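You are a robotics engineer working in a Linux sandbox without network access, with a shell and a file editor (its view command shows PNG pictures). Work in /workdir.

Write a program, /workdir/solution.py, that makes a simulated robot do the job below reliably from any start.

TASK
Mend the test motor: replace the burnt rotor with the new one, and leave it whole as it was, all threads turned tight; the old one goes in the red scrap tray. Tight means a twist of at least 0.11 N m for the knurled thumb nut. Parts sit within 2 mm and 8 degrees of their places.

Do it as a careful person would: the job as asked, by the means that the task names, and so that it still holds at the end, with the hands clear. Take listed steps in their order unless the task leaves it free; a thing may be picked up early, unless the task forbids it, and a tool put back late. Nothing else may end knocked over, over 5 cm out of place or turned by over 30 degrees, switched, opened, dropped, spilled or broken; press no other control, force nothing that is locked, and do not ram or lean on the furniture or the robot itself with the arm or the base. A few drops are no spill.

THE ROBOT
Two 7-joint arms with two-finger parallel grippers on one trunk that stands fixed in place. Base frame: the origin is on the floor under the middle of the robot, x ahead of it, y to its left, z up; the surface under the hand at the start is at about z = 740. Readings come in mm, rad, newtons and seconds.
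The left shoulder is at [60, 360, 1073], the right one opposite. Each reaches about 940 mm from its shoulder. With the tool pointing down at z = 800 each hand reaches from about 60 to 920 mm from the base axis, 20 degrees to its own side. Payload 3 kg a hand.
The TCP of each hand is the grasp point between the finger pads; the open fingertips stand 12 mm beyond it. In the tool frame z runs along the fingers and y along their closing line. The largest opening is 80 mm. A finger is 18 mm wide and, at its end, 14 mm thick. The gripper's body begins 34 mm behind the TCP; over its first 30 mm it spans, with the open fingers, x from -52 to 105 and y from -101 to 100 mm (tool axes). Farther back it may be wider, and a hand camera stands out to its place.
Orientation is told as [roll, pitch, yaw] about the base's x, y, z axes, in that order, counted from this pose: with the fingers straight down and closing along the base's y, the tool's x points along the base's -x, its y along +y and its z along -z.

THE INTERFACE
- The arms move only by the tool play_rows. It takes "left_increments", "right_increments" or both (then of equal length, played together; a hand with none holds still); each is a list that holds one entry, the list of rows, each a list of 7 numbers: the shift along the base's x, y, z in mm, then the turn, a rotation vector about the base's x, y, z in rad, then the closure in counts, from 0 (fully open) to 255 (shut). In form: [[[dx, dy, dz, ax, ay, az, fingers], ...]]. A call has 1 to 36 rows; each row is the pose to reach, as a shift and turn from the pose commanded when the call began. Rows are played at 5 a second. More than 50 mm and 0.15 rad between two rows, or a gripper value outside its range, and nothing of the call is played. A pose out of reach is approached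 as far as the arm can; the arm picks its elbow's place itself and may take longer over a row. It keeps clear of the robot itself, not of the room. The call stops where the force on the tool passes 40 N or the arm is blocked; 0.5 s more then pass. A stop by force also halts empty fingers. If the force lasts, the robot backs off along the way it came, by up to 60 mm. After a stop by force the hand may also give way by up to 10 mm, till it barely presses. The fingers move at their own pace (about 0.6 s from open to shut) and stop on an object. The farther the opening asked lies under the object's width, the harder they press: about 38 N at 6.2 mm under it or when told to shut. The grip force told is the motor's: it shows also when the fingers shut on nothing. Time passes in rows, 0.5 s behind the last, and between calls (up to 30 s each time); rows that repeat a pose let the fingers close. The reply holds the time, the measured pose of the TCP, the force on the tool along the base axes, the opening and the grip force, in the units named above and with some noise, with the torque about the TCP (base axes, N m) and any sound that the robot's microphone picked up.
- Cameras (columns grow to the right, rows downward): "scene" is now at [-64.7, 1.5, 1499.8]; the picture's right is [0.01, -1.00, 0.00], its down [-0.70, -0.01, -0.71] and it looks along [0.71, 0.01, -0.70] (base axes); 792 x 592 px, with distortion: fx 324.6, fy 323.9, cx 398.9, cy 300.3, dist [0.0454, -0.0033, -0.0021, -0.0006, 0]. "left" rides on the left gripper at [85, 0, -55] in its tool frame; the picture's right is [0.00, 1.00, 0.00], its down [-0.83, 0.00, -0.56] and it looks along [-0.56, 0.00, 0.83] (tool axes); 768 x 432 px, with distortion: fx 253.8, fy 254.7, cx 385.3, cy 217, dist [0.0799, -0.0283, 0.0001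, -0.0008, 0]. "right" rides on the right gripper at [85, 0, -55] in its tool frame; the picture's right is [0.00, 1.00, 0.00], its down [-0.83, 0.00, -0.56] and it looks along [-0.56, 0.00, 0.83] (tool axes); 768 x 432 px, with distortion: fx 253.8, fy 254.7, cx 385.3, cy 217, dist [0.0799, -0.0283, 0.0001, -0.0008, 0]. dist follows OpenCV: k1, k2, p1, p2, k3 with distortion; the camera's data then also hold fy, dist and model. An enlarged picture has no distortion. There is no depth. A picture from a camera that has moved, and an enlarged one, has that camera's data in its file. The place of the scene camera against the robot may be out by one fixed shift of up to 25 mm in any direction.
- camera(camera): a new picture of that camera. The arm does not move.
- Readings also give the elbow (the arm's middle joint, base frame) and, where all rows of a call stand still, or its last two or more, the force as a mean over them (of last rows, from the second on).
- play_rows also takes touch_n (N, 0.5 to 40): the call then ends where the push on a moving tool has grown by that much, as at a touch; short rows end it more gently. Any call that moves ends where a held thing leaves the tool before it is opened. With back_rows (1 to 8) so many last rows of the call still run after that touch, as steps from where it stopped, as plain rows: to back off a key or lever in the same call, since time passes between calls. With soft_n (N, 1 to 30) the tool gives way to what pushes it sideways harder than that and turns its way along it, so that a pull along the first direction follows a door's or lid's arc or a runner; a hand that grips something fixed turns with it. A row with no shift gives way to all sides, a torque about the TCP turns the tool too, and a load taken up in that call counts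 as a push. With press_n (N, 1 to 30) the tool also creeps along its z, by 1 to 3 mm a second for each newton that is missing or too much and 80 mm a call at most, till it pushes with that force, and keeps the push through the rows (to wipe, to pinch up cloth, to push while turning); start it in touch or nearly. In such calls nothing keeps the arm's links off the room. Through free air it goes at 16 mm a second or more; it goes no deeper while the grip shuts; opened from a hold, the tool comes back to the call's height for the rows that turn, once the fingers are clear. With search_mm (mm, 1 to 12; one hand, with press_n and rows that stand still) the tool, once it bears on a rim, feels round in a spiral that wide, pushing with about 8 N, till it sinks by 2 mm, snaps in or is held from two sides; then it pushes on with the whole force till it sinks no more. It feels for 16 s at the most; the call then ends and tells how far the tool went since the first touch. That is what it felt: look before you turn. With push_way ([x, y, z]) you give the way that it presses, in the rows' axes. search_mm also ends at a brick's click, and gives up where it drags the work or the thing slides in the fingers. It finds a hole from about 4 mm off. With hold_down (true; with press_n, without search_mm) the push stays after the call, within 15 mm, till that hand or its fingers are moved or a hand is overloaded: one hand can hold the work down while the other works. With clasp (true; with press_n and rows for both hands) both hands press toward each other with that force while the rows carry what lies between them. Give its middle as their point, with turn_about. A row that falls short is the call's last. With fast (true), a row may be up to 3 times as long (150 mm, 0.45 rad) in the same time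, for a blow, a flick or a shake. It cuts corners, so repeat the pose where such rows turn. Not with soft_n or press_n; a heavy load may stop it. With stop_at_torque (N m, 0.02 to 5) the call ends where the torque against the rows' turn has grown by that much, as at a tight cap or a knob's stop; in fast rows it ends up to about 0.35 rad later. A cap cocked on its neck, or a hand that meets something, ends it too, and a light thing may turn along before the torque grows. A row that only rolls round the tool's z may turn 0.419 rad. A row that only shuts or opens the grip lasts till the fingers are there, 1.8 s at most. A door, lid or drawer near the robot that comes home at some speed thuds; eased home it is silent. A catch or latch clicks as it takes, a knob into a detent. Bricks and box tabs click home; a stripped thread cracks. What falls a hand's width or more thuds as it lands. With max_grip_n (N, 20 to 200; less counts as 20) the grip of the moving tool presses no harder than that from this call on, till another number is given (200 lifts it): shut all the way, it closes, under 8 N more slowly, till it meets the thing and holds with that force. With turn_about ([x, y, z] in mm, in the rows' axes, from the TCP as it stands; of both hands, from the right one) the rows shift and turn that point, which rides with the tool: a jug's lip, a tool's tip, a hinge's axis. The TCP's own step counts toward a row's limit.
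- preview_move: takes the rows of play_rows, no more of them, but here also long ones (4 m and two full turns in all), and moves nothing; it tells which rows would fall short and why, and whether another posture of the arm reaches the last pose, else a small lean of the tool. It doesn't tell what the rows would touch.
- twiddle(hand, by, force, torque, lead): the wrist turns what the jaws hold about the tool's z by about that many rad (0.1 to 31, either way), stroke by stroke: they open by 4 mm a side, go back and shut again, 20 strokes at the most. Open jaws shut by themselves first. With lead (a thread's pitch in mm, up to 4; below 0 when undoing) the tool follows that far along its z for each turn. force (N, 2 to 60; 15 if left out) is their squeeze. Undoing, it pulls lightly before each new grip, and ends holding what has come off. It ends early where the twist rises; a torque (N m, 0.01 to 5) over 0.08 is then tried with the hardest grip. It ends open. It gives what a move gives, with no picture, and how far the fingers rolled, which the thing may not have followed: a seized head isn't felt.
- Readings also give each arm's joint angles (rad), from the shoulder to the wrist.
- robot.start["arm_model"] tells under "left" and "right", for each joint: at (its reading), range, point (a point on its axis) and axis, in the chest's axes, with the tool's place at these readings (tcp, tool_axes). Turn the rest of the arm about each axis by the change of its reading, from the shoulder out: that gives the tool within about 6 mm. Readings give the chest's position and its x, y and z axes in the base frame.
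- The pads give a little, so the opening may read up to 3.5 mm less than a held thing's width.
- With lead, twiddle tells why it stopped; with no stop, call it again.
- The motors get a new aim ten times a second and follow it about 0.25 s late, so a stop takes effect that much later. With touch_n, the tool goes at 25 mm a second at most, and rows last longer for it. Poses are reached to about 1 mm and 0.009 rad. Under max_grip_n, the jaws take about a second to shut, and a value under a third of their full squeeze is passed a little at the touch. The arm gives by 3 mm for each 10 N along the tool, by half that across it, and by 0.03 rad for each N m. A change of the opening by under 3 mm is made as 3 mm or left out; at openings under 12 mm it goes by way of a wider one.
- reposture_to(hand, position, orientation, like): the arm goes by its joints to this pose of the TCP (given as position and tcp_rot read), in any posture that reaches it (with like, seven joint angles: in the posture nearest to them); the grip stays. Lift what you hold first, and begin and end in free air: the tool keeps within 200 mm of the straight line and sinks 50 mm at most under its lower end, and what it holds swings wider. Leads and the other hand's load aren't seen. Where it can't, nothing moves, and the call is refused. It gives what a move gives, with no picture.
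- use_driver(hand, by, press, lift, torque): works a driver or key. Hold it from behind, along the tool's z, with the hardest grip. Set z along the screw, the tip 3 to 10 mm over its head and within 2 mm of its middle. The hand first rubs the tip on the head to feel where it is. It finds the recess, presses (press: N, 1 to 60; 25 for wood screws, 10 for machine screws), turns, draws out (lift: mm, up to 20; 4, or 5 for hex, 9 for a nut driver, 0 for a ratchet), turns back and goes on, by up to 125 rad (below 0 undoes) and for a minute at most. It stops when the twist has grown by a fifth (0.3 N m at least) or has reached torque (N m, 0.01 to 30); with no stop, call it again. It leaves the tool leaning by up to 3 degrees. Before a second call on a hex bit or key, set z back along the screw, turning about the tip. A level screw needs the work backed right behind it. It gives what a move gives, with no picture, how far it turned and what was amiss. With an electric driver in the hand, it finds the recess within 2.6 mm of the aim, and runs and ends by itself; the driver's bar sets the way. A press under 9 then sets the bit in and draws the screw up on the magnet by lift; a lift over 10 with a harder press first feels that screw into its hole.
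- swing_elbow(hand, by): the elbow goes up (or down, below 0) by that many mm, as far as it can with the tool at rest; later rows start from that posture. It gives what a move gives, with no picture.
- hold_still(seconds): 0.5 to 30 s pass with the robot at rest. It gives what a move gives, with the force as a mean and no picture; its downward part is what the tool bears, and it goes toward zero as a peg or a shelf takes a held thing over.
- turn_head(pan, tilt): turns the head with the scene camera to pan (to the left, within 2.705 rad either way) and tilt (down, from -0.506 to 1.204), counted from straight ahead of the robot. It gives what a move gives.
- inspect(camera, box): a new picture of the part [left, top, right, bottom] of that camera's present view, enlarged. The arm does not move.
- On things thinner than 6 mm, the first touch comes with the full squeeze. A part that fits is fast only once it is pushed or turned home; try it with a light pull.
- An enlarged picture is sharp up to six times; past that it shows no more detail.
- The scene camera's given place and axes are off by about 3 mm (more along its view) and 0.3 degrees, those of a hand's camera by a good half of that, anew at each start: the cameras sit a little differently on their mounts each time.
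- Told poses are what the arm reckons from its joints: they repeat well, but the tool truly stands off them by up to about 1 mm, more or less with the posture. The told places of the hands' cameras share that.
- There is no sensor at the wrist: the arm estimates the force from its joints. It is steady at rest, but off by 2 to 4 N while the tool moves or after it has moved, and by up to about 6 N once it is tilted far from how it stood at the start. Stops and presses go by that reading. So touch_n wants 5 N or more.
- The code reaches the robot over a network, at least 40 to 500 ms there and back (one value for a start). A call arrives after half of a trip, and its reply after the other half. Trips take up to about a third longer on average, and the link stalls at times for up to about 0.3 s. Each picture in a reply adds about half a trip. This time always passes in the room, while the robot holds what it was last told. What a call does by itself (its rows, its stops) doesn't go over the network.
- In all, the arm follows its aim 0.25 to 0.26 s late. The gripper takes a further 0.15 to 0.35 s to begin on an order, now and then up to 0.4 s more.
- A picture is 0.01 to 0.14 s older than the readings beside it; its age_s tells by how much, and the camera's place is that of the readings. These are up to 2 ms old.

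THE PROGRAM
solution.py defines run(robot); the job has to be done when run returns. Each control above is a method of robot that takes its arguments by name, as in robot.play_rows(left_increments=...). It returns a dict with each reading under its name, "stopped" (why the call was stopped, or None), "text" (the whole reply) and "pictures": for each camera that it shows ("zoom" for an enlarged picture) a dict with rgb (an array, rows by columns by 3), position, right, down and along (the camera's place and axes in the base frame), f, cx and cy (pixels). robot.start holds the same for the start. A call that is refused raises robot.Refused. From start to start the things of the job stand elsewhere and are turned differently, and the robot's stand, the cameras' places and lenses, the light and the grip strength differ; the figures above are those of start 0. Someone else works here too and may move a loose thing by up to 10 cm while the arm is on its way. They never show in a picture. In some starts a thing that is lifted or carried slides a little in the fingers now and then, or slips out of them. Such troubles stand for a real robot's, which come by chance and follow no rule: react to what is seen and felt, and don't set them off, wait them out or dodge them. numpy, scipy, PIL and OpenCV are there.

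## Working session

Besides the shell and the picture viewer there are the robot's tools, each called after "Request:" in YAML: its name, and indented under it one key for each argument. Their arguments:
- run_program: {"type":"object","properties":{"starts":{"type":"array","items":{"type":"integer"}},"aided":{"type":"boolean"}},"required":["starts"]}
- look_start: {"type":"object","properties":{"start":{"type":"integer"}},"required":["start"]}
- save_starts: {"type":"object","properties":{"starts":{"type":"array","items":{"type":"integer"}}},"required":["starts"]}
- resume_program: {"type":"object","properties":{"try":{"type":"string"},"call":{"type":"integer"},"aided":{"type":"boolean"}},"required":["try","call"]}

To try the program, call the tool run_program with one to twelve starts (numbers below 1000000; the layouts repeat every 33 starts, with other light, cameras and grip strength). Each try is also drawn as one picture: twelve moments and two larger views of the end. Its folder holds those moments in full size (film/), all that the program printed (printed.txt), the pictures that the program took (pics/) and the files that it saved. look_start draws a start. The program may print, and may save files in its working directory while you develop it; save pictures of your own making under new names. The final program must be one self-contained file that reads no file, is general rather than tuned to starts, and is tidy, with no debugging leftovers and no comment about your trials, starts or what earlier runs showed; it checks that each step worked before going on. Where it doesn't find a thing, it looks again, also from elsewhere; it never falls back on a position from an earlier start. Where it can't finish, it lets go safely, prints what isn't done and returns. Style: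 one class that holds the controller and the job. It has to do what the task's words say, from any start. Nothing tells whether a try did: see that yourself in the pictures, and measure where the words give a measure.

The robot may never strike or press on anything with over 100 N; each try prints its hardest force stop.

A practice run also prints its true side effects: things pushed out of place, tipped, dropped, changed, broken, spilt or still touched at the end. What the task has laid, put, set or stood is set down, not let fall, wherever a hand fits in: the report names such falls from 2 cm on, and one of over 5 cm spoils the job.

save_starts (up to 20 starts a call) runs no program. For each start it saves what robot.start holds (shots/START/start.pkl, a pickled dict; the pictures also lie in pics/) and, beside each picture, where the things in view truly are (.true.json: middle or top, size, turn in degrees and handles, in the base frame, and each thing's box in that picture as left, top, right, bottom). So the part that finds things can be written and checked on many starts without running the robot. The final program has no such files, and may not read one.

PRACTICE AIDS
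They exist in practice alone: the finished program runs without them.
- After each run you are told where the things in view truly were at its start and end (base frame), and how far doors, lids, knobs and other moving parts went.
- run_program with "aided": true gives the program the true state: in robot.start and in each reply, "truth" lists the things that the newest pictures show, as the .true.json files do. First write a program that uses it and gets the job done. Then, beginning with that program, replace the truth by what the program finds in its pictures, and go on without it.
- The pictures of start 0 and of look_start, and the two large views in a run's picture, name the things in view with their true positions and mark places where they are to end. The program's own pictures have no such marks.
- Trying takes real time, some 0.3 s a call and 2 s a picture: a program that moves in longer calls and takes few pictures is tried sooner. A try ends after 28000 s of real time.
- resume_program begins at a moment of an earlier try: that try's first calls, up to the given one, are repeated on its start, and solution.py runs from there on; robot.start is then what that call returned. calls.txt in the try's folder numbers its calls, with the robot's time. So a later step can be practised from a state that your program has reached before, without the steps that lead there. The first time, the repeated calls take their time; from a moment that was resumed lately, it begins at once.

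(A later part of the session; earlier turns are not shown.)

```bash
cd /workdir/dev; cat src/d_look.py
```

```text
    # ---- Looking

    def camera_model(self, hand):
        lens = optics(self.state["pictures"][hand])
        mount = compose(inverse(self.pose(hand)), (lens.place, lens.axes.T))
        return SimpleNamespace(lens=lens, told=mount, mount=mount, mat=None)

    def picture(self, hand, point=None, size=0.0):
        """A view from the hand's camera: all that it sees, or a field of that size round a point."""
        camera, load = self.cameras[hand], self.held[hand]
        if point is None:
            picture = self.robot.camera(camera=hand)["pictures"][hand]
        else:
            lens = mounted(camera.lens, compose(self.pose(hand), camera.mount))
            pixel, depth = project(lens, point)
            half = np.clip(lens.focal[1] * size / 2 / max(depth, 50), 36, lens.size[1] / 2)
            pixel = np.clip(pixel, half, lens.size - half)
            box = [*map(float, pixel - half), *map(float, pixel + half)]
            picture = self.robot.inspect(camera=hand, box=box)["pictures"]["zoom"]
        view = optics(picture)
        view.tool = compose((view.place, view.axes.T), inverse(camera.told))
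        view = mounted(view, compose(view.tool, camera.mount))
        view.own = [(finger_shape(self.width(hand)), *view.tool)]
        if load:
            view.own.append((SHAPES[load.name], *compose(view.tool, inverse(load.pose))))
        view.rgb = cv2.GaussianBlur(picture["rgb"].astype(np.float32), (0, 0), 0.8)
        if camera.mat is None:
            camera.mat = mat_tones(view)
        view.shares = colour_shares(view.rgb, camera.mat)
        return view

    def calibrate(self, hand):
        """Finds the true mount of a hand's camera from where it sees the pads."""
        view, shape = self.picture(hand, self.aim[hand][0], 60), pad_shape(self.width(hand))
        view.own, (p, R) = [], view.tool
        shifts = np.mgrid[-4:5:2, -4:5:2, -3:4:3].reshape(3, -1).T @ view.axes
        tool, quality = max((fit([view], [], shape, (p + shift, R), [3] * 3 + [0.003] * 3, 2.5) for shift in shifts),
                            key=lambda result: result[1])
        if quality > 0.25:
            self.cameras[hand].mount = compose(inverse(tool), (view.place, view.axes.T))

    def survey(self):
        """A view of the bench from each hand."""
        for hand in sorted(HANDS, key=lambda hand: SIDE[hand] * self.aim[hand][0][1]):
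            self.travel(hand, SURVEY_POSE[hand])
        views = []
        for hand, camera in self.cameras.items():
            view = self.picture(hand)
            if camera.mount is camera.told:
                self.calibrate(hand)
            views.append(mounted(view, compose(view.tool, camera.mount)))
        return views

    def lookout(self, point, height, views=()):
        """Takes a hand to where it sees the point from so high, and from a side that the views don't show."""
        poses = [backed((point, slanted(azimuth, tilt)), height / np.cos(tilt))
                 for tilt in (0, -0.35, 0.35, -0.7) for azimuth in np.arange(12) * np.pi / 6]
        eyes = compose(stacked(poses), self.cameras[self.working].mount)[0]
        fresh = np.min([np.full(len(eyes), 150)] + [np.linalg.norm(eyes - view.place, axis=1) for view in views], 0)
        worth = fresh / 30 + 8 * (cast(point + UP * 5, eyes - point, self.scene())[0] > 1) + 8 * unit(eyes - point)[:, 2]
        choices = []
        for hand in HANDS:
            marks, wrists = self.rate(hand, stacked(poses), 50)
            gains = np.minimum(marks, 12) + worth + 2 * (hand == self.working) - np.abs(wrists - self.joints(hand)[6]) / 3
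            choices += [(gains[number], hand, number) for number in np.flatnonzero(marks > 4)]
        if not choices:
            return None
        hand = max(choices)[1]
        self.take_turn(hand)
        self.travel(hand, *[poses[number] for _, which, number in sorted(choices, reverse=True) if which == hand])
        return hand

    def settled(self, name, pose):
        """The pose nearest to the given one in which a part lies flat on what is under it."""
        p, R = squared(name, pose)
        rest = max((rest for rest, _ in RESTS[kind(name)]), key=lambda rest: rest[2] @ R[2])
        R = turn(swing(R @ rest[2], UP)) @ R
        depth = cast(p + UP * 6, -UP[None], self.scene(name))[0][0]
        return raised((p, R), 6 - min(depth, p[2] + 6 - TABLE) + foot(SHAPES[name], R))

    def spot(self, name, views, near=AHEAD, within=600):
        """Poses near a place at which a thing may lie, each with how well it fits the views; the best first."""
        shape, scene, around = SHAPES[name], self.scene(name), self.obstacles(name)

        def allowed(p, R):
            if name == "leaflet":
                return (np.abs(p[:, 0] - 600) < 150) & (np.abs(p[:, 1]) < 400) & (R[:, 0, 0] > 0.8)
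            on_motor = name in SEATS and np.linalg.norm((p - self.things["motor"][0])[:, :2], axis=1) < 70
            return ((np.abs(p[:, :2] - (780, 0)) < (300, 540)).all(1) & ((p[:, 2] < TABLE + 55) | on_motor)
                    & (np.linalg.norm((p - near)[:, :2], axis=1) < within))

        def sunk(pose):
            pieces = placed(shape.boxes, *pose)
            return (point_gap(pieces[:, 0], around).min(1) < pieces[:, 1].min(1) - 5).any()

        if name not in SEATS:
            found = [fit(views, scene, shape, pose, (10, 10, 0.5, 0.003, 0.003, 0.2), np.clip(shape.radius / 8, 4, 20))
                     for pose in search(views, scene, shape, KEYS[name], [(TABLE, EYE)], allowed, 0)]
            return sorted(found, key=lambda result: -result[1])
        rests = [(TABLE + top + foot(shape, R), R) for R, _ in RESTS[kind(name)] for top in (0, 12, 70, 102)]
        poses = search(views, scene, shape, KEYS[name], rests, allowed, 0.5)
        if kind(name) != "bridge":
            poses += [(p, R @ DOWN) for p, R in poses]
        found = []
        for pose in poses:
            loose, quality = fit(views, scene, shape, pose, (10, 10, 5, 0.15, 0.15, 0.2), 6)
            flat, flat_quality = fit(views, scene, shape, self.settled(name, loose), (10, 10, 0.5, 0.02, 0.02, 0.2), 4)
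            propped = box_gap(placed(shape.boxes, *loose), self.obstacles(name, "table")).min() < 3
            pose, quality = (loose, quality - 0.05) if propped and quality - 0.05 > flat_quality else (flat, flat_quality)
            found.append((pose, quality / (1 + sunk(pose))))
        if allowed(self.seat(name)[0][None], None)[0]:
            found.append(fit(views, scene, shape, raised(self.seat(name), 3), (2, 2, 5, 0.1, 0.1, 0.05), 6))
        return sorted(found, key=lambda result: -result[1])

    def find(self, name, views):
        """Looks for a missing thing in the views, then in new ones from ever farther round its last place.
        What seems to be a part is looked at from close by before it is believed."""
        last, radius, checked = self.missing[name][0], SHAPES[name].radius, []
        for shift in [(0, 0)] * 4 + [(0, 220), (0, -220), (130, 0), (-90, 130), (-90, -130), (0, 400), (0, -400)]:
            found = self.spot(name, views[-3:]) if len(views) > 1 else []
            if found and name in SEATS:
                place = max(found, key=lambda result: result[1] - np.linalg.norm(result[0][0] - last) / 2000
                            - sum(0.3 for old in checked if np.linalg.norm(result[0][0] - old) < radius))[0][0]
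                checked.append(place)
                hand = self.lookout(place, 100, views[-2:])
                close = [self.picture(hand, place, 2 * radius + 50)] if hand else []
                found = self.spot(name, close + views[-2:], place, radius + 20)
            if found and found[0][1] > 0.4:
                return found[0][0]
            point = np.clip(last + (*shift, 0), (620, -420, TABLE), (900, 420, TABLE))
            hand = self.lookout(point, 200 if name in SEATS else 340, views)
            if hand:
                views.append(self.picture(hand))
        raise RuntimeError("the %s is nowhere to be seen" % name)

    def find_missing(self):
        views = [] if set(self.missing) <= set(SEATS) else self.survey()
        for name in list(self.missing):
            p, R = self.find(name, views)
            before = self.missing.pop(name)[1]
            if name in ("bridge", "whole") and np.trace(before.T @ R @ FLIP) > np.trace(before.T @ R):
                R = R @ FLIP
            if name == "whole":
                self.things["base"] = self.things["motor"] = p, turn(swing(R[:, 2], UP)) @ R
                self.working = "left" if p[1] > 0 else "right"
                self.things.update({part: self.seat(part) for part in SEATS if part != "new rotor"})
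            else:
                self.things[name] = squared(name, (p, R)) if name in SEATS else (p, R)

    def lose(self, name, pose, why="is not where it was"):
        self.things.pop(name, None)
        self.missing[name] = pose
        raise RuntimeError("the %s %s" % (name, why))

    def seat(self, name):
        return compose(self.things["motor"], (np.array(SEATS[name], float), EYE))

    def height(self, name):
        """How high a part stands over its seat; infinite unless it is on the motor and in line with the seat."""
        if name not in self.things:
            return np.inf
        p, R = compose(inverse(self.seat(name)), self.things[name])
        return p[2] if np.hypot(*p[:2]) < (9 if name in NUTS else 5) and R[2, 2] > 0.98 else np.inf

    def see_motor(self, view, *skip):
        """Fits the motor, which is a little loose on its base, and moves the parts on it along."""
        old = self.things["motor"]
        parts = {name: compose(inverse(old), self.things[name]) for name in SEATS if self.height(name) < np.inf}
        seated = [name for name in parts if name not in skip and self.height(name) < 3]
        shape = solid(PIECES["motor"] + [piece for name in seated for piece in moved(PIECES[name], SEATS[name])])
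        guess = np.append(old[0][:2], TABLE), self.things["base"][1]
        pose, quality = fit([view], self.scene("motor", *seated), shape, guess, (2, 2, 1, 0.001, 0.001, 0.01))
        if quality > 0.25:
            self.things.update({name: compose(pose, at) for name, at in parts.items()}, motor=pose)

    def look(self, hand, name):
        """Sees where a part stands now, and returns how far that is from where it was thought to be."""
        before, shape = self.things[name], SHAPES[name]
        if self.height(name) < np.inf:
            view = self.picture(hand, raised(self.things["motor"], 90)[0], 115)
            self.see_motor(view, name)
            spread = (0.3, 0.3, 3, 0.01, 0.01, 0.01)
        else:
            view = self.picture(hand, before[0], 2 * shape.radius + 30)
            spread = (5, 5, 1, 0.04, 0.04, 0.2)
        pose, quality = fit([view], self.scene(name), shape, self.things[name], spread, 6)
        if quality < 0.35:
            self.lose(name, before)
        self.things[name] = squared(name, pose)
        return np.linalg.norm(pose[0] - before[0]) + apart(pose, before)[1] * shape.radius

    def see_load(self, hand, view):
        """Sees how the held part sits in the fingers; returns whether it could be made out."""
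        load = self.held[hand]
        shape, *guess = view.own.pop()
        pose, quality = fit([view], self.scene(), shape, guess, (1, 0.3, 2, 0.01, 0.08, 0.01), 6, view.tool[1])
        if quality > 0.3:
            load.pose = compose(inverse(pose), view.tool)
        view.own.append((shape, *compose(view.tool, inverse(load.pose))))
        return quality > 0.3

    def look_at_load(self, hand):
        load = self.held[hand]
        middle = compose(self.aim[hand], inverse(load.pose))[0]
        return self.see_load(hand, self.picture(hand, middle, 2 * SHAPES[load.name].radius + 30))
```

```bash
cd /workdir/dev; sed -n 1,260p src/e_handle.py
```

```text
    # ---- Planning

    def setback(self, tool):
        """By how much a pose of the tool is marked down because such poses have failed."""
        return sum(5 for p, R in self.failed if np.linalg.norm(p - tool[0]) + 40 * np.abs(R - tool[1]).max() < 12)

    def holds(self, hand, name, poses, in_part, opening, wrist, least=0.0):
        """The ways for the tool to stand at a pose in a part's frame with the part at one of the poses, best first;
        the wrist comes from the given angle. Where the top under the part is in the way, the tool stays higher."""
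        same, taking = SAME[kind(name)], poses[0] is self.things.get(name)
        numbers = np.repeat(np.arange(len(poses)), len(same))
        p, R = stacked(poses)
        floors = p[:, 2] + (R[:, 2] @ SHAPES[name].ends.reshape(-1, 3).T).min(1)
        parts = p[numbers], (R[:, None] @ same).reshape(-1, 3, 3)
        p, R = compose(parts, in_part)
        rise = headroom_lacking(opening, p, R, floors[numbers])
        way = UP - R[:, :, 1] * R[:, 2:, 1] * taking
        shifts = way * (rise / np.maximum(way[:, 2], 0.1))[:, None]
        fit_for = np.flatnonzero((R[:, 2, 2] < -0.54) & (rise < (RISES[kind(name)] if taking else 12)))
        found = []
        for batch in (fit_for[i:i + 100] for i in range(0, len(fit_for), 100)):
            marks, wrists = self.rate_with_ways(hand, ((p + shifts)[batch], R[batch]), opening, name, least=least)
            for i, mark, angle in zip(batch, np.minimum(marks, 12), wrists):
                tool = p[i] + shifts[i], R[i]
                mark -= self.setback(tool)
                if mark > least:
                    cost = (rise[i] ** 2 / 20 + 3 * max(2 - mark, 0) + 3 * numbers[i] / len(poses)
                            + abs(angle - wrist) * (0.3 if taking else 0.8))
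                    found.append(SimpleNamespace(tool=tool, shift=shifts[i], part=(parts[0][i], parts[1][i]),
                                                 number=numbers[i], mark=mark, cost=cost, wrist=angle))
            if any(hold.mark > 9 for hold in found):
                break
        return sorted(found, key=lambda hold: hold.cost - hold.mark)

    def picks(self, hand, name, grip, least=-3.0):
        """The holds for taking a part up. An upright nut is taken with the wrist ready to screw it on."""
        pose, wrist = self.things[name], self.joints(hand)[6]
        if grip is GRIPS["nut"][0]:
            wrist = self.wound_wrist(hand, 1)
        holds = self.holds(hand, name, [pose], grip.pose, grip.opening, wrist, least)
        if not np.allclose(grip.pose[1], grip.shut[1]):
            around = self.obstacles(name, "table")
            holds = [hold for hold in holds if box_gap(
                placed(SHAPES[name].boxes, *compose(hold.tool, inverse(grip.shut))), around).min() > least - 4]
        return holds

    def plan(self, name, goals, grips):
        """The hand and the grip that serve best to take a part to one of the goals, and the mark of that pick."""
        best = SimpleNamespace(hand=None, grip=None, mark=-np.inf, worth=-np.inf)
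        for grip in sorted(grips, key=lambda grip: grip.cost):
            for hand in sorted(HANDS, key=lambda hand: hand != self.working):
                cost = grip.cost + 2 * (hand != self.working)
                if 9 - cost < best.worth:
                    continue
                for pick in self.picks(hand, name, grip, max(best.worth + cost, -3))[:1]:
                    for put in self.holds(hand, name, goals, grip.shut, grip.width + 12, pick.wrist)[:1]:
                        worth = min(pick.mark, put.mark) - cost - pick.cost - put.cost / 2
                        if worth > best.worth:
                            best = SimpleNamespace(hand=hand, grip=grip, mark=pick.mark, worth=worth)
        return best

    def spots(self, name, hands, rest, in_part, start, choose):
        """Poses of a part on free places of the mat, near its start and the motor, where one of the hands has room
        for it, or (choosing the least mark) each of them."""
        shape = SHAPES[name]
        grid = np.array([(x, y, TABLE) for x in range(600, 930, 30) for y in range(-480, 481, 30)])
        grid = grid[(point_gap(grid, self.obstacles("table", name)).min(1) > shape.radius + 30)
                    & (np.linalg.norm(grid - start, axis=1) > 40)]
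        cost = np.linalg.norm(grid - start, axis=1) + np.linalg.norm(grid - self.things["motor"][0], axis=1) / 2
        if name != "new rotor" and "new rotor" in self.things:
            cost += 2 * np.maximum(180 - np.linalg.norm(grid - self.things["new rotor"][0], axis=1), 0)
        grid, found = grid[cost.argsort()] + UP * foot(shape, rest), []
        yaws = turn(np.outer(np.arange(12) * np.pi / 6, UP)) @ rest
        for i in range(0, len(grid), 8):
            poses = [(p, R) for p in grid[i:i + 8] for R in yaws]
            tools = compose(stacked(poses), in_part)
            tools = raised(tools, headroom_lacking(50, *tools)[:, None])
            marks = choose([self.rate_with_ways(hand, tools, 50, name, least=3)[0] for hand in hands], 0)
            found += [(mark, pose) for mark, pose in zip(marks, poses) if mark > 3]
            if sum(mark > 9 for mark, _ in found) >= 24:
                break
        enough = min(max((mark for mark, _ in found), default=0) - 2, 9)
        return [pose for mark, pose in found if mark > enough][:36]

    def stages(self, name, teams, start):
        """Sets of poses in which to lay a part down, the handiest first: for each way in which it can lie those from
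        which the teams of hands can take it on towards upright, and then any with room for a hand from above."""
        rests = [(rest, onward.pose) for rest, onward in RESTS[kind(name)]]
        for rest, in_part in rests + [(rest, (np.zeros(3), rest.T @ DOWN)) for rest, _ in rests]:
            for hands, choose in teams:
                spots = self.spots(name, hands, rest, in_part, start, choose)
                if spots:
                    yield spots

    def next_move(self, name, goals, grips):
        """The plan for taking a part to a goal, or else one for laying it handier, with the poses for that.
        It is laid for a hand that reaches the goal if that can be done, or else where it can be handed over."""
        moves = [(self.plan(name, goals, grips), None)]
        if moves[0][0].mark <= 2:
            able = [hand for hand in HANDS if any(self.holds(hand, name, goals, g.shut, g.opening, 0) for g in grips)]
            teams = [(able or HANDS, np.max)] + [(HANDS, np.min)] * (len(able) == 1)
            teams += [([hand], np.max) for hand in HANDS if [hand] != able]
            grips = GRIPS[kind(name)]
            for spots in self.stages(name, teams, self.things[name][0]):
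                moves.append((self.plan(name, leaned(name, spots), grips), spots))
                if moves[-1][0].mark > 2:
                    break
                if len(moves) == 2:
                    grips = [grip for grip in grips if any(self.picks(hand, name, grip) for hand in HANDS)]
        return max(moves, key=lambda move: min(np.ceil(move[0].mark / 2), 2))

    def fingertips(self, hand, name):
        """Openings and poses of the tool with which a fingertip has room where a part lies."""
        low, high = heights(placed(SHAPES[name].boxes, *self.things[name]))
        for opening, aside in ((0, 0), (80, 47), (80, -47)):
            for floor in {low.min(), max(low.min(), TABLE + 8)}:
                tips = SWEEPING @ (0, aside, 12)
                p = np.append(self.things[name][0][:2], TABLE) - tips
                p = p + UP * headroom_lacking(opening, p, SWEEPING, floor)[:, None]
                ok = np.flatnonzero((p + tips)[:, 2] < high.max() + 2)
                marks = self.rate(hand, (p[ok], SWEEPING[ok]), opening, name, least=1)[0]
                yield from ((opening, p[ok[i]], SWEEPING[ok[i]]) for i in np.argsort(-marks)[:60] if marks[i] > 1)

    def sweeps(self, hand, name, goals):
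        """The ways for a fingertip to sweep a part nearer to one of the goals."""
        (middle, axes), shape, around = self.things[name], SHAPES[name].boxes, self.obstacles(name, "table")
        for opening, p, R in self.fingertips(hand, name):
            for way in unit(np.vstack([R.T[:2], -R.T[:2]]) * (1, 1, 0)):
                tools = [(p + way * step, R) for step in range(-70, 71, 7)]
                gaps = self.tool_gap(hand_boxes(opening), *stacked(tools), placed(shape, middle, axes))
                if gaps[0] < 1.5 or gaps.min() > -2.5:
                    continue
                tools = tools[np.argmax(gaps < 1.5) - 1:]
                parts = stacked([(middle + UP + way * max(7 * i - 5, 0), axes) for i in range(len(tools))])
                left = np.linalg.norm(goals - parts[0][:, None], axis=-1).min(1)
                if left.min() > left[0] - 8:
                    continue
                free = box_gap(placed(shape, *parts), around).min((1, 2)) > -1.5
                marks = np.minimum.accumulate(self.rate(hand, stacked(tools), opening, name, least=1)[0] * free)
                worth = (left[0] - left + 3 * np.minimum(marks, 6)) * (marks > 1) * (left < left[0] - 8)
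                if worth.max() > 0 and self.rate_with_ways(hand, stacked(tools[:1]), opening, least=1)[0][0] > 1:
                    yield SimpleNamespace(hand=hand, opening=opening, start=tools[0], end=tools[worth.argmax()],
                                          worth=worth.max() - self.setback(tools[0]) * 4)

    # ---- Picking up and setting down

    def pick(self, hand, name, grip):
        """Picks a part up; returns False if it turned out to lie otherwise than planned for."""
        self.take_turn(hand)
        self.opening[hand] = grip.opening
        tools = [hold.tool for hold in self.picks(hand, name, grip)]
        try:
            self.travel(hand, *[backed(tool, 50) for tool in tools])
        except RuntimeError:
            self.failed += tools[:6]
            raise
        if self.look(hand, name) > 6:
            return False
        hold = self.nearest_hold(hand, self.picks(hand, name, grip))
        if not hold:
            return False
        self.move(hand, backed(hold.tool, 30))
        if self.feel(hand, hold.tool, 5.0) > 3 or not self.shut(hand, grip):
            self.failed.append(hold.tool)
            self.release(hand, grip.opening)
            self.lose(name, self.things[name], "could not be gripped")
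        lift = LIFTS[kind(name)][0] if self.height(name) < 25 else 30
        self.take_on(hand, name, grip, hold.tool[1].T @ (self.aim[hand][0] - hold.tool[0] + hold.shift) * [1, 0, 1])
        self.move(hand, raised(self.aim[hand], lift), 10.0)
        return True

    def nearest_hold(self, hand, holds):
        """The best of those holds for which the tool hardly has to turn."""
        turns = [np.linalg.norm(rotvec(hold.tool[1] @ self.aim[hand][1].T)) for hold in holds]
        near = [(hold.cost - hold.mark + 10 * angle, hold) for angle, hold in zip(turns, holds) if angle < 0.3]
        return min(near, key=lambda entry: entry[0])[1] if near else None

    def shut(self, hand, grip):
        self.jaws(hand, 0)
        return abs(self.width(hand) - grip.width) < min(grip.width / 2, 4.5)

    def take_on(self, hand, name, grip, offset=np.zeros(3)):
        self.things.pop(name, None)
        self.laid.discard(name)
        self.held[hand] = SimpleNamespace(name=name, pose=compose(grip.shut, (offset, EYE)), width=grip.width)

    def release(self, hand, opening):
        """Opens the fingers and draws them back; from under a part that reaches over them, at first without rising."""
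        load, self.held[hand] = self.held[hand], None
        self.jaws(hand, opening)
        p, R = self.aim[hand]
        if load and box_gap(placed(hand_boxes(opening), p + UP * 8, R),
                            placed(SHAPES[load.name].boxes, *self.things[load.name])).min() < 0:
            self.move(hand, (p - R[:, 2] * (30, 30, 0), R), 6.0)
        self.move(hand, backed(self.aim[hand], 50), 15.0)

    def sweep_out(self, name):
        """Sweeps a part that lies in a tight place towards a free one; returns False if there is no way to."""
        (p, R), rest = self.things[name], RESTS[kind(name)][0][0]
        if p[2] > TABLE + 40 or self.in_tray(name):
            return False
        goals = np.array([spot[0] for hand in HANDS
                          for spot in self.spots(name, [hand], rest, (np.zeros(3), rest.T @ DOWN), p, np.max)])
        sweeps = [sweep for hand in HANDS for sweep in self.sweeps(hand, name, goals)]
        if not sweeps:
            return False
        sweep = max(sweeps, key=lambda sweep: sweep.worth)
        hand, start = sweep.hand, sweep.start
        self.failed.append(start)
        self.take_turn(hand)
        self.opening[hand] = sweep.opening
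        self.travel(hand, backed(start, 50))
        self.move(hand, backed(start, 30))
        if self.feel(hand, start, 5.0) < 3:
            self.feel(hand, sweep.end)
            p = p + self.aim[hand][0] - start[0]
            self.move(hand, start, 15.0)
        self.move(hand, backed(start, 50), 15.0)
        del self.things[name]
        self.missing[name] = p, R
        self.tidy_up()
        return True

    def take(self, name, goals, grips):
        """Picks a part up with one of the grips that suits a goal, and returns the hand."""
        for _ in range(8):
            plan, spots = self.next_move(name, goals, grips)
            if plan.mark < 0.5 and self.sweep_out(name):
                continue
            if not plan.hand:
                self.lose(name, self.things[name], "lies where no hand can take it")
            if self.pick(plan.hand, name, plan.grip):
                if not spots:
                    return plan.hand
                self.set_down(plan.hand, spots)
        raise RuntimeError("the %s can't be taken in hand" % name)

    def puts(self, hand, goals):
        load = self.held[hand]
        return self.holds(hand, load.name, goals, load.pose, load.width + 12, self.joints(hand)[6]) if goals else []

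    def bring(self, hand, goals, height):
        """Carries the held part to so high over the best of the goals, and returns the hold for that."""
        self.take_turn(hand)
        holds = self.puts(hand, goals)
        return holds[self.travel(hand, *[raised(hold.tool, height) for hold in holds])]

    def set_down(self, hand, rests):
        """Sets the held part down by feel, so that it comes to lie in one of the poses, and looks at it."""
        load = self.held[hand]
        hold = self.bring(hand, leaned(load.name, rests), 30)
        self.look_at_load(hand)
        tool = raised(compose(hold.part, load.pose), hold.shift[2])
        self.move(hand, raised(tool, 12), 15.0)
        self.feel(hand, raised(tool, -1))
        self.things[load.name] = squared(load.name, rests[hold.number % len(rests)])
        self.laid.add(load.name)
        self.release(hand, load.width + 12)
        self.look(hand, load.name)
```

```bash
cd /workdir/dev; sed -n 261,510p src/e_handle.py
```

```text
    def put_aside(self, hand):
        """Sets the held part down on a free place, as upright as the grip allows."""
        load = self.held[hand]
        for spots in self.stages(load.name, [([hand], np.max)], self.aim[hand][0]):
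            if self.puts(hand, leaned(load.name, spots)):
                return self.set_down(hand, spots)
        raise RuntimeError("there is no place to set the %s down" % load.name)

    # ---- Fitting parts

    def take_to_fit(self, name):
        return self.take(name, [self.seat(name)], [grip for grip in GRIPS[kind(name)] if grip.cost < 1])

    def line_up(self, hand, tool):
        """Looks at the held part and the motor on the way down; returns the tool's pose with the part seated."""
        load = self.held[hand]
        for lift in LIFTS[kind(load.name)]:
            self.move(hand, raised(tool, lift), 12.0)
            middle = compose(self.aim[hand], inverse(load.pose))[0]
            top = np.append(self.seat(load.name)[0][:2], TABLE + 85)
            view = self.picture(hand, (middle + top) / 2, abs(middle - top)[2] + 2 * SHAPES[load.name].radius + 20)
            if not self.see_load(hand, view):
                raise RuntimeError("the %s has shifted in the fingers" % load.name)
            self.see_motor(view)
            p, R = self.seat(load.name)
            axes = tool[1] @ load.pose[1].T
            if kind(load.name) == "nut":
                askew = np.hypot(*load.pose[0][:2]) > 2.5 or abs(axes[2, 2]) < 0.992
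                tool = compose((p, axes), load.pose)
            else:
                tool = compose((p, R if load.name == "bridge" else turn(swing(axes[:, 2], UP)) @ axes), load.pose)
                askew = self.rate(hand, stacked([tool]), load.width + 8)[0][0] < 0
            if askew:
                raise RuntimeError("the %s sits askew in the fingers" % load.name)
        self.move(hand, raised(tool, lift), 12.0)
        return tool

    def press(self, hand, tool, force):
        """Presses the held part down; if it stays well over the pose, feels round for the way in."""
        self.rows(hand, [self.row(hand)] * 10, press_n=force, push_way=[0, 0, -1])
        if self.pose(hand)[0][2] > tool[0][2] + 3:
            self.rows(hand, [self.row(hand)] * 3, press_n=force, push_way=[0, 0, -1], search_mm=3)

    def install(self, name):
        """Puts the rotor or the bridge in its seat."""
        if self.height(name) > 1.5:
            hand = self.take_to_fit(name)
            load = self.held[hand]
            tool = self.line_up(hand, self.bring(hand, [self.seat(name)], LIFTS[kind(name)][0]).tool)
            if self.feel(hand, raised(tool, 3)) > 3 or name == "bridge":
                self.press(hand, raised(tool, 1), 8)
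            self.things[name] = self.seat(name)
            self.release(hand, load.width + 12)
            self.look(hand, name)
        if self.height(name) > 1.5:
            raise RuntimeError("the %s has not gone home" % name)

    def clear_away(self, name):
        """Gets a part off the motor and its base, and out of the tray."""
        if np.linalg.norm((self.things[name][0] - self.things["base"][0])[:2]) < 70 or self.in_tray(name):
            spots = next(self.stages(name, [(HANDS, np.max)], self.things[name][0]))
            self.put_aside(self.take(name, leaned(name, spots), GRIPS[kind(name)]))

    def in_tray(self, name):
        return (np.abs(compose(inverse(self.things["tray"]), self.things[name])[0]) < (60, 75, 35)).all()

    def tray_poses(self, name):
        return [compose(self.things["tray"], (level(yaw) * 6 + UP * (3 + foot(SHAPES[name], LYING)), turn(UP * yaw) @ LYING))
                for yaw in np.arange(12) * np.pi / 6]

    def scrap(self, name):
        """Lays a part in the tray; one that has only fallen in is laid anew, if it can be gripped."""
        goals, grips = leaned(name, self.tray_poses(name)), GRIPS[kind(name)]
        if self.in_tray(name) and (name in self.laid or self.plan(name, goals, grips).mark <= 2):
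            return
        hand = self.take(name, goals, grips)
        self.bring(hand, goals, 70)
        old = self.things["tray"]
        pose, quality = fit([self.picture(hand)], self.scene("tray"), SHAPES["tray"], old, (5, 5, 0.5, 0.003, 0.003, 0.1), 8)
        if quality < 0.25:
            self.lose("tray", old)
        self.things["tray"] = pose
        self.set_down(hand, self.tray_poses(name))
        if not self.in_tray(name):
            raise RuntimeError("the %s is not in the tray" % name)

    # ---- The nuts

    def wound_wrist(self, hand, way):
        """The wrist's angle at the start of a stroke; way 1 tightens and -1 undoes."""
        arm = self.arms[hand]
        return arm["middle"] - way * STROKE / 2 * np.sign(arm["axis"][6] @ arm["tool"][:, 2])

    def wound(self, hand, name, way):
        """The tool's pose at the start of a stroke."""
        p = raised(self.seat(name), TURNING)[0]
        q = self.postures(hand, p[None], DOWN[None])[0][0]
        return p, upright((self.wound_wrist(hand, way) - q[6]) * self.miss(hand, q, p, DOWN)[1][6, 5])

    def straddle(self, name, way):
        """Sets a hand's open fingers round a nut that is on its stud, and returns the hand."""
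        hand = self.plan(name, [self.things[name]], GRIPS["nut"][:1]).hand
        if not hand:
            raise RuntimeError("no hand reaches the %s" % name)
        self.take_turn(hand)
        self.opening[hand] = 27
        self.travel(hand, raised(self.wound(hand, name, way), 45))
        self.look(hand, name)
        tool = raised(self.wound(hand, name, way), max(way * LEAD, 0))
        self.move(hand, raised(tool, 15))
        if self.feel(hand, tool) > 3:
            self.release(hand, 27)
            self.lose(name, self.things[name], "could not be gripped")
        return hand

    @staticmethod
    def screw_rows(angle, axis, pivot=np.zeros(3)):
        """The shifts and turns that follow the thread by an angle about a point so far from the TCP."""
        spins = np.outer(np.linspace(0, angle, int(abs(angle) / 0.405) + 2), axis)
        return pivot - turn(spins) @ pivot + spins * LEAD / STROKE, spins

    def twist(self, hand, name, angle, pivot=np.zeros(3), **options):
        """Shuts the fingers on a nut and turns it."""
        self.opening[hand] = 0
        rows = [self.row(hand, *row) for row in zip(*self.screw_rows(angle, self.aim[hand][1][:, 2], pivot))]
        if self.rows(hand, rows + rows[-1:] * 3, **options) or abs(self.width(hand) - GRIPS["nut"][0].width) > 4.5:
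            self.release(hand, 27)
            raise RuntimeError("the %s could not be turned" % name)
        self.turned[name] = np.clip(self.turned[name] + angle, 0, TURNS + 4)

    def stroke(self, hand, name, angle):
        """Turns a nut, lets go and turns back a little higher; returns the twist with which the nut held against it."""
        self.twist(hand, name, angle)
        loaded = self.state[hand + "_wrist_torque"][2]
        self.opening[hand] = 27
        self.rows(hand, [self.row(hand)] * 3)
        twist = loaded - self.state[hand + "_wrist_torque"][2]
        shifts, spins = self.screw_rows(-angle, self.aim[hand][1][:, 2])
        rows = [self.row(hand, shift + UP * 3, spin) for shift, spin in zip(shifts, spins)]
        if self.rows(hand, rows + [self.row(hand, shifts[-1], spins[-1])]):
            self.release(hand, 27)
            raise RuntimeError("the fingers have caught on something by the %s" % name)
        return twist

    def tighten(self, hand, name):
        """Turns a nut down by long strokes, then by short ones until the fingers slip on it.
        The twist is read with some scatter: returns whether it was tight three times at the thread's end."""
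        tight = 0
        for number in range(45):
            angle = np.clip(TURNS - 2.5 - self.turned[name], 1.2 - 0.13 * (number % 4), STROKE)
            tight += self.stroke(hand, name, angle) > TIGHT and self.turned[name] > TURNS - 0.5
            if tight >= 3 and self.turned[name] > TURNS + 3.5:
                return True
        return False

    def unscrew(self, name):
        if self.height(name) == np.inf:
            self.turned[name] = 0.0
            return self.clear_away(name)
        hand = self.straddle(name, -1)
        for _ in range(int(min(self.turned[name], TURNS) / STROKE)):
            self.stroke(hand, name, -STROKE)
        self.move(hand, raised(self.aim[hand], 1.5))
        stopped = self.call("twiddle", hand=hand, by=-31, lead=-PITCH, force=30)
        self.reset_aim(hand)
        if "come off" not in (stopped or ""):
            self.release(hand, 27)
            raise RuntimeError("the %s has not come off" % name)
        self.opening[hand] = self.turned[name] = 0.0
        self.take_on(hand, name, GRIPS["nut"][0])
        self.move(hand, raised(self.aim[hand], 15), 10.0)
        self.put_aside(hand)

    def start_thread(self, name):
        """Sets a nut on its stud and gives it the first turn under a light push."""
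        hand = self.take_to_fit(name)
        load = self.held[hand]
        tool = raised(self.wound(hand, name, 1), load.pose[0][2] - TURNING)
        self.travel(hand, raised(tool, LIFTS["nut"][0]))
        tool = self.line_up(hand, tool)
        self.press(hand, raised(tool, THREAD), 5)
        self.held[hand], self.things[name], self.turned[name] = None, raised(self.seat(name), THREAD - LEAD), 0.0
        self.twist(hand, name, STROKE, tool[1] @ inverse(load.pose)[0] * [1, 1, 0], press_n=5)
        self.move(hand, raised(self.aim[hand], 1.5))
        self.release(hand, 27)

    def screw_on(self, name):
        if self.height(name) > THREAD + 3:
            self.start_thread(name)
        hand = self.straddle(name, 1)
        tight = self.tighten(hand, name)
        self.things[name] = self.seat(name)
        self.release(hand, 27)
        self.look(hand, name)
        if self.height(name) > 3:
            self.unscrew(name)
        if self.height(name) > 3 or not tight:
            raise RuntimeError("the %s is not tight on the bridge" % name)

    # ---- The job

    def tidy_up(self):
        """Gets ready for a step: everything is found and the hands are empty."""
        for hand in HANDS:
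            if not self.held[hand] and self.opening[hand] < 20:
                self.jaws(hand, max(self.width(hand) + 12, 30))
        self.find_missing()
        for hand in HANDS:
            if self.held[hand]:
                self.put_aside(hand)

    def attempt(self, action, *arguments):
        try:
            action(*arguments)
            return True
        except (RuntimeError, self.robot.Refused) as fault:
            print("Trouble:", fault)
            return False

    def withdraw(self, hand):
        if self.held[hand]:
            self.attempt(self.put_aside, hand)
        self.travel(hand, REST_POSE[hand])

    def mend(self):
        steps = [("take off", self.unscrew, nut) for nut in NUTS]
        steps += [("take off", self.clear_away, "bridge"), ("scrap", self.scrap, "burnt rotor"),
                  ("put in", self.install, "new rotor"), ("put on", self.install, "bridge")]
        steps += [("tighten", self.screw_on, nut) for nut in NUTS]
        for hand in HANDS:
            self.attempt(self.move, hand, raised(self.aim[hand], max(SURVEY_POSE[hand][0][2] - self.aim[hand][0][2], 0)))
        faults = 0
        while steps and faults < 8:
            if self.attempt(self.tidy_up) and self.attempt(*steps[0][1:]):
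                steps, faults = steps[1:], 0
            else:
                faults += 1
        for hand in sorted(HANDS, key=lambda hand: hand != self.working):
            self.attempt(self.withdraw, hand)
        if steps:
            print("Not done:", ", ".join("%s the %s" % (deed, name) for deed, _, name in steps))
        else:
            print("The motor is mended.")


def run(robot):
    MotorRepair(robot).mend()
```

```bash
cd /workdir/dev; pkill -f fake.py; cat fake.py; cat dbg.py; cat mk.sh ed.py
```

```text
"""kinematic stand-in with ideal sight, to catch logic errors before a run.  fake.py [-s slip_prob] starts..."""
import sys,os,glob,pickle,time,numpy as np
sys.path.insert(0,'/workdir/dev'); import viz
src=''.join(open(f).read() for f in sorted(glob.glob('/workdir/dev/src/*.py')))
exec(compile(src,'/tmp/all.py','exec')); open('/tmp/all.py','w').write(src)
np.set_printoptions(precision=1,suppress=True,linewidth=200)
def layout(s):
    T=viz.truth(s)
    for f in ('sl','sr'):
        fn=f'/workdir/runs/014_start{s}/{f}'
        if os.path.exists(fn+'.pkl'): T.update({t['name']:t for t in viz.load(fn)['truth'] if 'centre' in t})
    W={'table':(UP*740,EYE)}
    def pr(n): t=T[n]; return np.array([*t['centre'][:2],740.]),turn(UP*np.radians(t['yaw']-90))
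    p,R=pr('leaflet'); W['leaflet']=(p+R@[96,0,0],R); W['tray']=pr('red scrap tray'); W['base']=W['motor']=pr('motor frame')
    W['holder']=pr('rotor holder') if 'rotor holder' in T else (np.array([950,-400,740.]),EYE)
    for n in SEATS: W[n]=compose(W['motor'],(np.array(SEATS[n],float),EYE))
    t=T['new rotor']; ax=level(np.radians(t['yaw']+90)); ax[2]=np.sin(np.radians(t['tilt']-90)); ax=unit(ax)*(1 if s%33 in (0,9,20,31,32) else -1)*FLIPS
    W['new rotor']=squared('new rotor',(np.array(t['centre'])-ax*6+UP*.3,np.column_stack([UP,np.cross(ax,UP),ax])))
    return W
FLIPS=1
class Fake:
    class Refused(Exception): pass
    def __init__(s,start,slip,seed):
        s.start=viz.start(start); s.st={k:v for k,v in s.start.items() if k not in('pictures','arm_model')}; s.st['text']=''; s.st['stopped']=None
        s.m=MotorRepair(s); s.m.state=s.st; s.W=layout(start); s.hold={}; s.slip=slip; s.rng=np.random.default_rng(seed); s.worst=(99,''); s.pics=0; s.gap={n:0. for n in NUTS}; s.slips=0; s.grip=GRIPS['nut'][0]
    def out(s,stopped=None): s.st['stopped']=stopped; return dict(s.st)
    def setp(s,h,p,R,q):
        s.st[h+'_position']=list(map(float,np.round(p,1))); s.st[h+'_tcp_rot']=list(map(float,np.round(Rotation.from_matrix(R@DOWN).as_euler('xyz'),3))); s.st[h+'_joint angles']=list(map(float,np.round(q,3)))
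        if h in s.hold and s.hold[h][0] not in s.gap: s.W[s.hold[h][0]]=compose((p,R),s.hold[h][1])
    def seat(s,n): return compose(s.W['motor'],(np.array(SEATS[n],float),EYE))
    def jaws(s,h,w):
        tool=s.m.pose(h)
        if h in s.hold:
            n,_,width=s.hold[h]
            if w>width: del s.hold[h]; s.drop(n) if not any(v[0]==n for v in s.hold.values()) else 0
            else: w=width
        elif w<s.st[h+'_gripper_width']:
            pad=placed(boxes(((-9,-s.st[h+'_gripper_width']/2,-8),(9,s.st[h+'_gripper_width']/2,12))),*tool)
            for n in SEATS if w<1 else ():
                p,R=s.W[n]
                if box_gap(placed(SHAPES[n].boxes,p,R),pad).min()<-1:
                    g=s.grip
                    if np.linalg.norm(g.pose[0])+14<np.linalg.norm(tool[0]-p): continue
                    if kind(n)=='rotor': y=tool[1][:,1]; Q=turn(swing(R[:,2],unit(R[:,2]-y*(y@R[:,2])) if g.width<40 else y*np.sign(y@R[:,2]))); R=Q@R; p=tool[0]+Q@(p-tool[0])
                    s.hold[h]=(n,compose(inverse(tool),(p,R)),g.width-1); w=g.width-1
        s.st[h+'_gripper_width']=round(w,1)
    def drop(s,n,wild=False):
        if n in s.gap: return
        p,R=s.W[n]; a=s.seat(n)
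        if np.linalg.norm((p-a[0])[:2])<3 and abs(R[2,2])>.99 and p[2]-a[0][2]<20:
            if n in NUTS: s.gap[n]=THREAD; s.W[n]=raised(a,THREAD)
            else: s.W[n]=(a[0],R)
            return
        rests=[r for r,_ in RESTS[kind(n)]]
        if wild:
            r=rests[s.rng.integers(len(rests))]
            for _ in range(200):
                R=turn(UP*s.rng.uniform(0,6.3))@r; q=np.append(p[:2]+s.rng.normal(0,45,2),740+foot(SHAPES[n],r))
                if 610<q[0]<900 and box_gap(placed(SHAPES[n].boxes,q,R),np.concatenate([placed(SHAPES[k].boxes,*v) for k,v in s.W.items() if k not in(n,'table')])).min()>3: break
            s.W[n]=(q,R); print('   ** slipped',n,q,R[2]); return
        ups=[S@r[2] for r in rests for S in SAME[kind(n)]]; u=max(ups,key=lambda u:u@R[2]); R=turn(swing(R@u,UP))@R
        fl=743 if (abs(compose(inverse(s.W['tray']),(p,R))[0][:2])<(60,75)).all() else 740
        fall=p[2]-fl-foot(SHAPES[n],R)
        if fall>12: print('   !! fall',n,fall)
        s.W[n]=(np.append(p[:2],fl+foot(SHAPES[n],R)),R)
    def play_rows(s,left_increments=None,right_increments=None,**k):
        for h,rows in(('left',left_increments),('right',right_increments)):
            if not rows: continue
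            rows=np.array(rows[0]); assert len(rows)<=36
            p,R=s.m.pose(h); poses=[(p+r[:3],turn(r[3:6])@R) for r in rows]
            if 'press_n' in k and h in s.hold and not rows[-1,3:6].any():
                n=s.hold[h][0]; poses=[raised((p,R),s.seat(n)[0][2]+THREAD*(n in NUTS)-s.W[n][0][2])]
                if n in NUTS: s.gap[n]=THREAD; s.W[n]=raised(s.seat(n),THREAD)
            for a,b in zip([(p,R)]+poses,poses):
                v=rotvec(b[1]@a[1].T); roll=np.linalg.norm(np.cross(v,a[1][:,2]))<5e-3
                assert np.linalg.norm(a[0]-b[0])<=50 and np.linalg.norm(v)<=(0.419 if roll else 0.15),(a,b)
            if np.linalg.norm(rows[0,:6])<1e-9: s.jaws(h,80-rows[0,6]*80/255)
            fine=[x for a,b in zip([(p,R)]+poses,poses) for x in line(a,b,step=8)]
            q=s.m.trace(h,s.m.joints(h),fine)
            if q is None: print('   !! cannot follow',h,poses[-1][0]); return s.out('out of reach')
            w=80-rows[-1,6]*80/255; n=s.hold[h][0] if h in s.hold else None
            P,RR=map(np.array,zip(*fine)); wd=s.st[h+'_gripper_width'] if n else min(w,s.st[h+'_gripper_width'])
            for name,v in s.W.items():
                if name==n or name in SEATS and np.linalg.norm(v[0]-P[-1])<12 or 'rotor' in name and np.linalg.norm(v[0]-P,axis=1).min()<45 and not n: continue
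                ar=placed(SHAPES[name].boxes,*v)
                tips=hand_boxes(wd)
                if n and name not in('motor','base','table','tray','bridge','new rotor','burnt rotor'): tips=np.concatenate([tips,placed(SHAPES[n].boxes,*s.hold[h][1])])
                g=min(s.m.tool_gap(tips,P,RR,ar).min(),s.m.arm_gap(h,q,ar).min())
                if g<s.worst[0] and name!='table' or g<-.5: s.worst=(float(round(g,1)),name,float(s.st['t']))
                if g<-1: print('   !! touch',h,name,round(g,1),poses[-1][0],'holding',n)
            s.st[h+'_wrist_torque']=[0,0,0]
            if n in s.gap and abs(rows[-1,5])>.5 and rows[-1,6]>250:
                s.gap[n]-=-rows[-1,5]*PITCH/6.283; assert -.4<s.gap[n]<THREAD+.01,s.gap
                if s.gap[n]<0: s.gap[n]=0; s.st[h+'_wrist_torque']=[0,0,.2]
                s.W[n]=raised(s.seat(n),s.gap[n])
            s.setp(h,*poses[-1],q[-1]); s.jaws(h,w); s.st['t']=round(s.st['t']+.2*len(rows)+.7,1)
            if n and n not in s.gap and np.linalg.norm(poses[-1][0]-p)>60 and s.rng.random()<s.slip:
                del s.hold[h]; s.st[h+'_gripper_width']=0; s.drop(n,True); s.slips+=1; return s.out('left the tool')
        return s.out()
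    def swing_elbow(s,hand,by):
        p,R=s.m.pose(hand); q,room=s.m.postures(hand,p[None],R[None])
        if room[0]>0: s.setp(hand,p,R,q[0])
        s.st['t']+=1; return s.out()
    def reposture_to(s,hand,position,orientation,like):
        print('   reposture',hand); s.setp(hand,np.array(position),DOWN,np.array(like)); return s.out()
    def twiddle(s,hand,by,**k):
        s.jaws(hand,0); n=s.hold[hand][0]; p,R=s.m.pose(hand)
        if by<0:
            s.st['t']+=(THREAD-s.gap.pop(n))/PITCH*6.28*4; s.hold[hand]=(n,inverse(GRIPS['nut'][0].pose),17); s.setp(hand,p+UP*5,R,s.m.joints(hand)); return s.out('it has come off its thread and is still held')
        s.st['t']+=s.gap[n]/PITCH*6.28*4; s.gap[n]=0; s.W[n]=s.seat(n); s.jaws(hand,27); return s.out('the twist at the wrist rose to the torque asked for')
class Blind(MotorRepair):
    def picture(self,hand,point=None,size=0):
        F.pics+=1; tool=self.pose(hand); c=self.cameras[hand]; v=mounted(c.lens,compose(tool,c.mount)); v.tool=tool; c.mat=0; load=self.held[hand]
        v.own=[None]+([(SHAPES[load.name],*compose(tool,inverse(load.pose)))] if load else []); return v
    def pick(self,hand,name,grip):
        if V: print('  pick',hand,name,'cost',round(grip.cost,1),self.things[name][0],self.things[name][1][:,2],'mark',[round(float(h.mark),1) for h in self.picks(hand,name,grip)[:1]],'t',round(F.st['t']),round(time.time()-T0))
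        F.grip=grip; r=super().pick(hand,name,grip); F.grip=GRIPS['nut'][0]; return r
    def set_down(self,hand,rests):
        n=self.held[hand].name; super().set_down(hand,rests)
        if V: print('  set',hand,n,self.things[n][0],'t',round(F.st['t']),round(time.time()-T0))
def named(shape): return next((n for n in SHAPES if SHAPES[n] is shape),'motor').replace('whole','motor')
def visible(views,n):
    p=F.W[n][0]+UP*3; sc=[(SHAPES[k],*v) for k,v in F.W.items() if k!=n and n in SEATS and k!='table' and not(k in('motor','base','bridge') and np.linalg.norm((p-F.W['motor'][0])[:2])<40)]
    return any(inside(v,*project(v,p)) and cast(v.place,(p-v.place)[None],sc)[0][0]>.9 for v in views)
def fit(views,scene,shape,pose,spread,reach=4.,axes=EYE):
    if shape.radius<60 and not any(shape is x for x in SHAPES.values()): return pose,0
    n=named(shape); p,R=F.W[n]
    if n in SEATS:
        z=R[:,2]
        R=turn(swing(pose[1][:,2],z))@pose[1] if n!='bridge' else max((R,R@FLIP),key=lambda r:np.trace(r.T@pose[1]))
    if np.linalg.norm(p-pose[0])>10 or np.linalg.norm(rotvec(R@pose[1].T))>.3 or n in SEATS and R[:,2]@F.W[n][1][:,2]<.9: return pose,0
    if n!='motor' and not visible(views,n): print('   !! hidden',n); return pose,0
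    return (p+F.rng.normal(0,.25,3),R),.6
def search(views,scene,shape,*a): n=named(shape); return [F.W[n]] if visible(views,n) else []
if __name__=='__main__':
    a=sys.argv[1:]; slip=0; V='-v' in a; a=[x for x in a if x!='-v']; seed=0
    if '-s' in a: i=a.index('-s'); slip=float(a[i+1]); del a[i:i+2]
    if '-f' in a: a.remove('-f'); FLIPS=-1
    if '-r' in a: i=a.index('-r'); seed=int(a[i+1]); del a[i:i+2]
    for st in map(int,a or range(33)):
        F=Fake(st,slip,st+100*seed); T0=time.time(); print('== start',st); Blind(F).mend()
        ok=all(np.linalg.norm(F.W[n][0]-F.seat(n)[0])<1 for n in SEATS if n!='burnt rotor')
        print('   ',st,'OK' if ok else 'FAILED','sim',round(F.st['t']),'cpu',round(time.time()-T0),'pics',F.pics,'slips',F.slips,'worst',F.worst,flush=True)


# ======== DEBUG WRAPPER (not part of the final program) ========
import pickle, time, inspect as _insp
np.set_printoptions(precision=2, suppress=True, linewidth=200)
_LOG = open('log.txt', 'w', buffering=1)
_S = SimpleNamespace(t=0.0, truth={}, nfit=0, ncall=0, npic=0, rgb=None)
def log(*a): print(*a, file=_LOG)
class _Rob:
    def __init__(s, robot): s.r = robot; s.start = robot.start; s.Refused = robot.Refused
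    def __getattr__(s, control):
        def f(**k):
            try: l = getattr(s.r, control)(**k)
            except s.r.Refused as e: log('  REFUSED', control, e); raise
            _S.ncall += 1
            if control in ('camera', 'inspect'):
                _S.npic += 1; _S.truth = [t for t in l.get('truth', []) if 'centre' in t]
                _S.rgb = list(l['pictures'].values())[0]['rgb']
                return l
            _S.t = l['t']
            with open('log.pkl', 'ab') as g: pickle.dump((_S.ncall, control, k, {a: b for a, b in l.items() if a != 'pictures'}), g)
            h = k.get('hand') or ('left' if 'left_increments' in k else 'right')
            ex = [x[:170] for x in l['text'].split('\n') if not x.startswith(('left_', 'right_', 't:', 'chest', 'head', 'stops so far')) and 'joints allow' not in x]
            who = [fr.function for fr in _insp.stack(0)[2:8] if fr.function not in ('rows', 'play', 'move', 'attempt', 'mend', 'run', 'f', '<module>')][:2]
            n = len(k[h + '_increments'][0]) if h + '_increments' in k else control
            log('  #%d %.1f %s %s %s' % (_S.ncall, l['t'], '<'.join(who), h[0], n), l[h + '_position'], l[h + '_tcp_rot'], 'F', l[h + '_wrist_force'], 'w', l[h + '_gripper_width'], l[h + '_gripper_force'], 'q2', l[h + '_joint angles'][2], 'q6', l[h + '_joint angles'][6], ex or '')
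            return l
        return f
_fit = fit
_TN = {'whole': 'motor frame', 'motor': 'motor frame', 'tray': 'red scrap tray', 'holder': 'rotor holder', 'bridge': 'bearing bridge', 'left nut': 'knurled thumb nut', 'right nut': 'knurled thumb nut'}
_TC = {'rotor': 6.1, 'bridge': -14.5, 'nut': 0, 'motor': 58, 'whole': 58, 'tray': 20, 'holder': 8}
def fit(views, scene, shape, pose, spread, reach=4.0, axes=EYE):
    res, q = _fit(views, scene, shape, pose, spread, reach, axes)
    name = next((n for n in SHAPES if SHAPES[n] is shape), 'motor' if shape.radius > 60 else 'pads')
    if name == 'pads': return res, q
    _S.nfit += 1
    c = res[0] + res[1][:, 2] * _TC.get(kind(name), 0)
    T = [t for t in _S.truth if t['name'] == _TN.get(name, name)]
    T = min(T, key=lambda t: np.linalg.norm(t['centre'] - c)) if T else None
    log('  fit%d %s %s q %.2f' % (_S.nfit, _insp.stack(0)[1].function, name, q), 'at', res[0].round(1), 'z', res[1][:, 2], 'moved', (res[0] - pose[0]).round(1), rotvec(res[1] @ pose[1].T).round(3),
        *(('ERR', (c - T['centre']).round(1), 'tilt', T.get('tilt')) if T else ()))
    def lite(sc): return [(next((n for n in SHAPES if SHAPES[n] is s), s), p, R) for s, p, R in sc]
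    vs = [{**{k: v for k, v in vars(w).items() if k not in ('rgb', 'shares')}} for w in views]
    with open('fits.pkl', 'ab') as g:
        pickle.dump(dict(n=_S.nfit, name=name, who=_insp.stack(0)[1].function, views=vs, scene=lite(scene), shape=lite([(shape, 0, 0)])[0][0], pose=pose, spread=spread, reach=reach, axes=axes, res=res, q=q, truth=T, t=_S.t), g)
    return res, q
class Dbg(MotorRepair):
    def picture(self, hand, point=None, size=0.0):
        v = super().picture(hand, point, size)
        v.file = 'v%03d.png' % _S.npic; v.mat = self.cameras[hand].mat; v.hand = hand
        cv2.imwrite(v.file, _S.rgb[:, :, ::-1]); log('  #%d pic %s' % (_S.ncall, v.file))
        return v
    def attempt(self, action, *a):
        if action.__name__ not in ('tidy_up', 'move'): log('== %.1f' % _S.t, action.__name__, *a, 'cpu %.0f' % time.process_time())
        try:
            action(*a); return True
        except (RuntimeError, self.robot.Refused) as fault:
            print('Trouble at %.0f:' % _S.t, fault); log('!! TROUBLE', fault); return False
    def stroke(self, hand, name, angle):
        t = super().stroke(hand, name, angle); log('  twist %.2f after %.1f sum %.1f' % (t, angle, self.turned[name])); return t
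    def calibrate(self, hand):
        super().calibrate(hand); c = self.cameras[hand]; log('  mount', hand, c.mount[0] - c.told[0])
    def pick(self, hand, name, grip):
        log(' pick', hand, name, 'cost %.1f' % grip.cost, grip.pose[0], grip.pose[1][:, 2]); return super().pick(hand, name, grip)
def run(robot):
    try: Dbg(_Rob(robot)).mend()
    finally: print('sim t', _S.t, 'calls', _S.ncall, 'pics', _S.npic, 'cpu %.0f' % time.process_time())
#!/bin/bash
cd /workdir/dev; cat src/*.py dbg.py "$@" > /workdir/solution.py
def sub(f,a,b,cnt=1):
    s=open(f).read(); assert a in s,(f,a); open(f,'w').write(s.replace(a,b,cnt))
def between(f,a,b,new):
    s=open(f).read(); i=s.index(a); j=s.index(b,i) if b else len(s); open(f,'w').write(s[:i]+new+s[j:])
A,P,S,C,D,E=('/workdir/dev/src/'+n+'.py' for n in ('a_head','b_parts','b_sight','c_motion','d_look','e_handle'))
```

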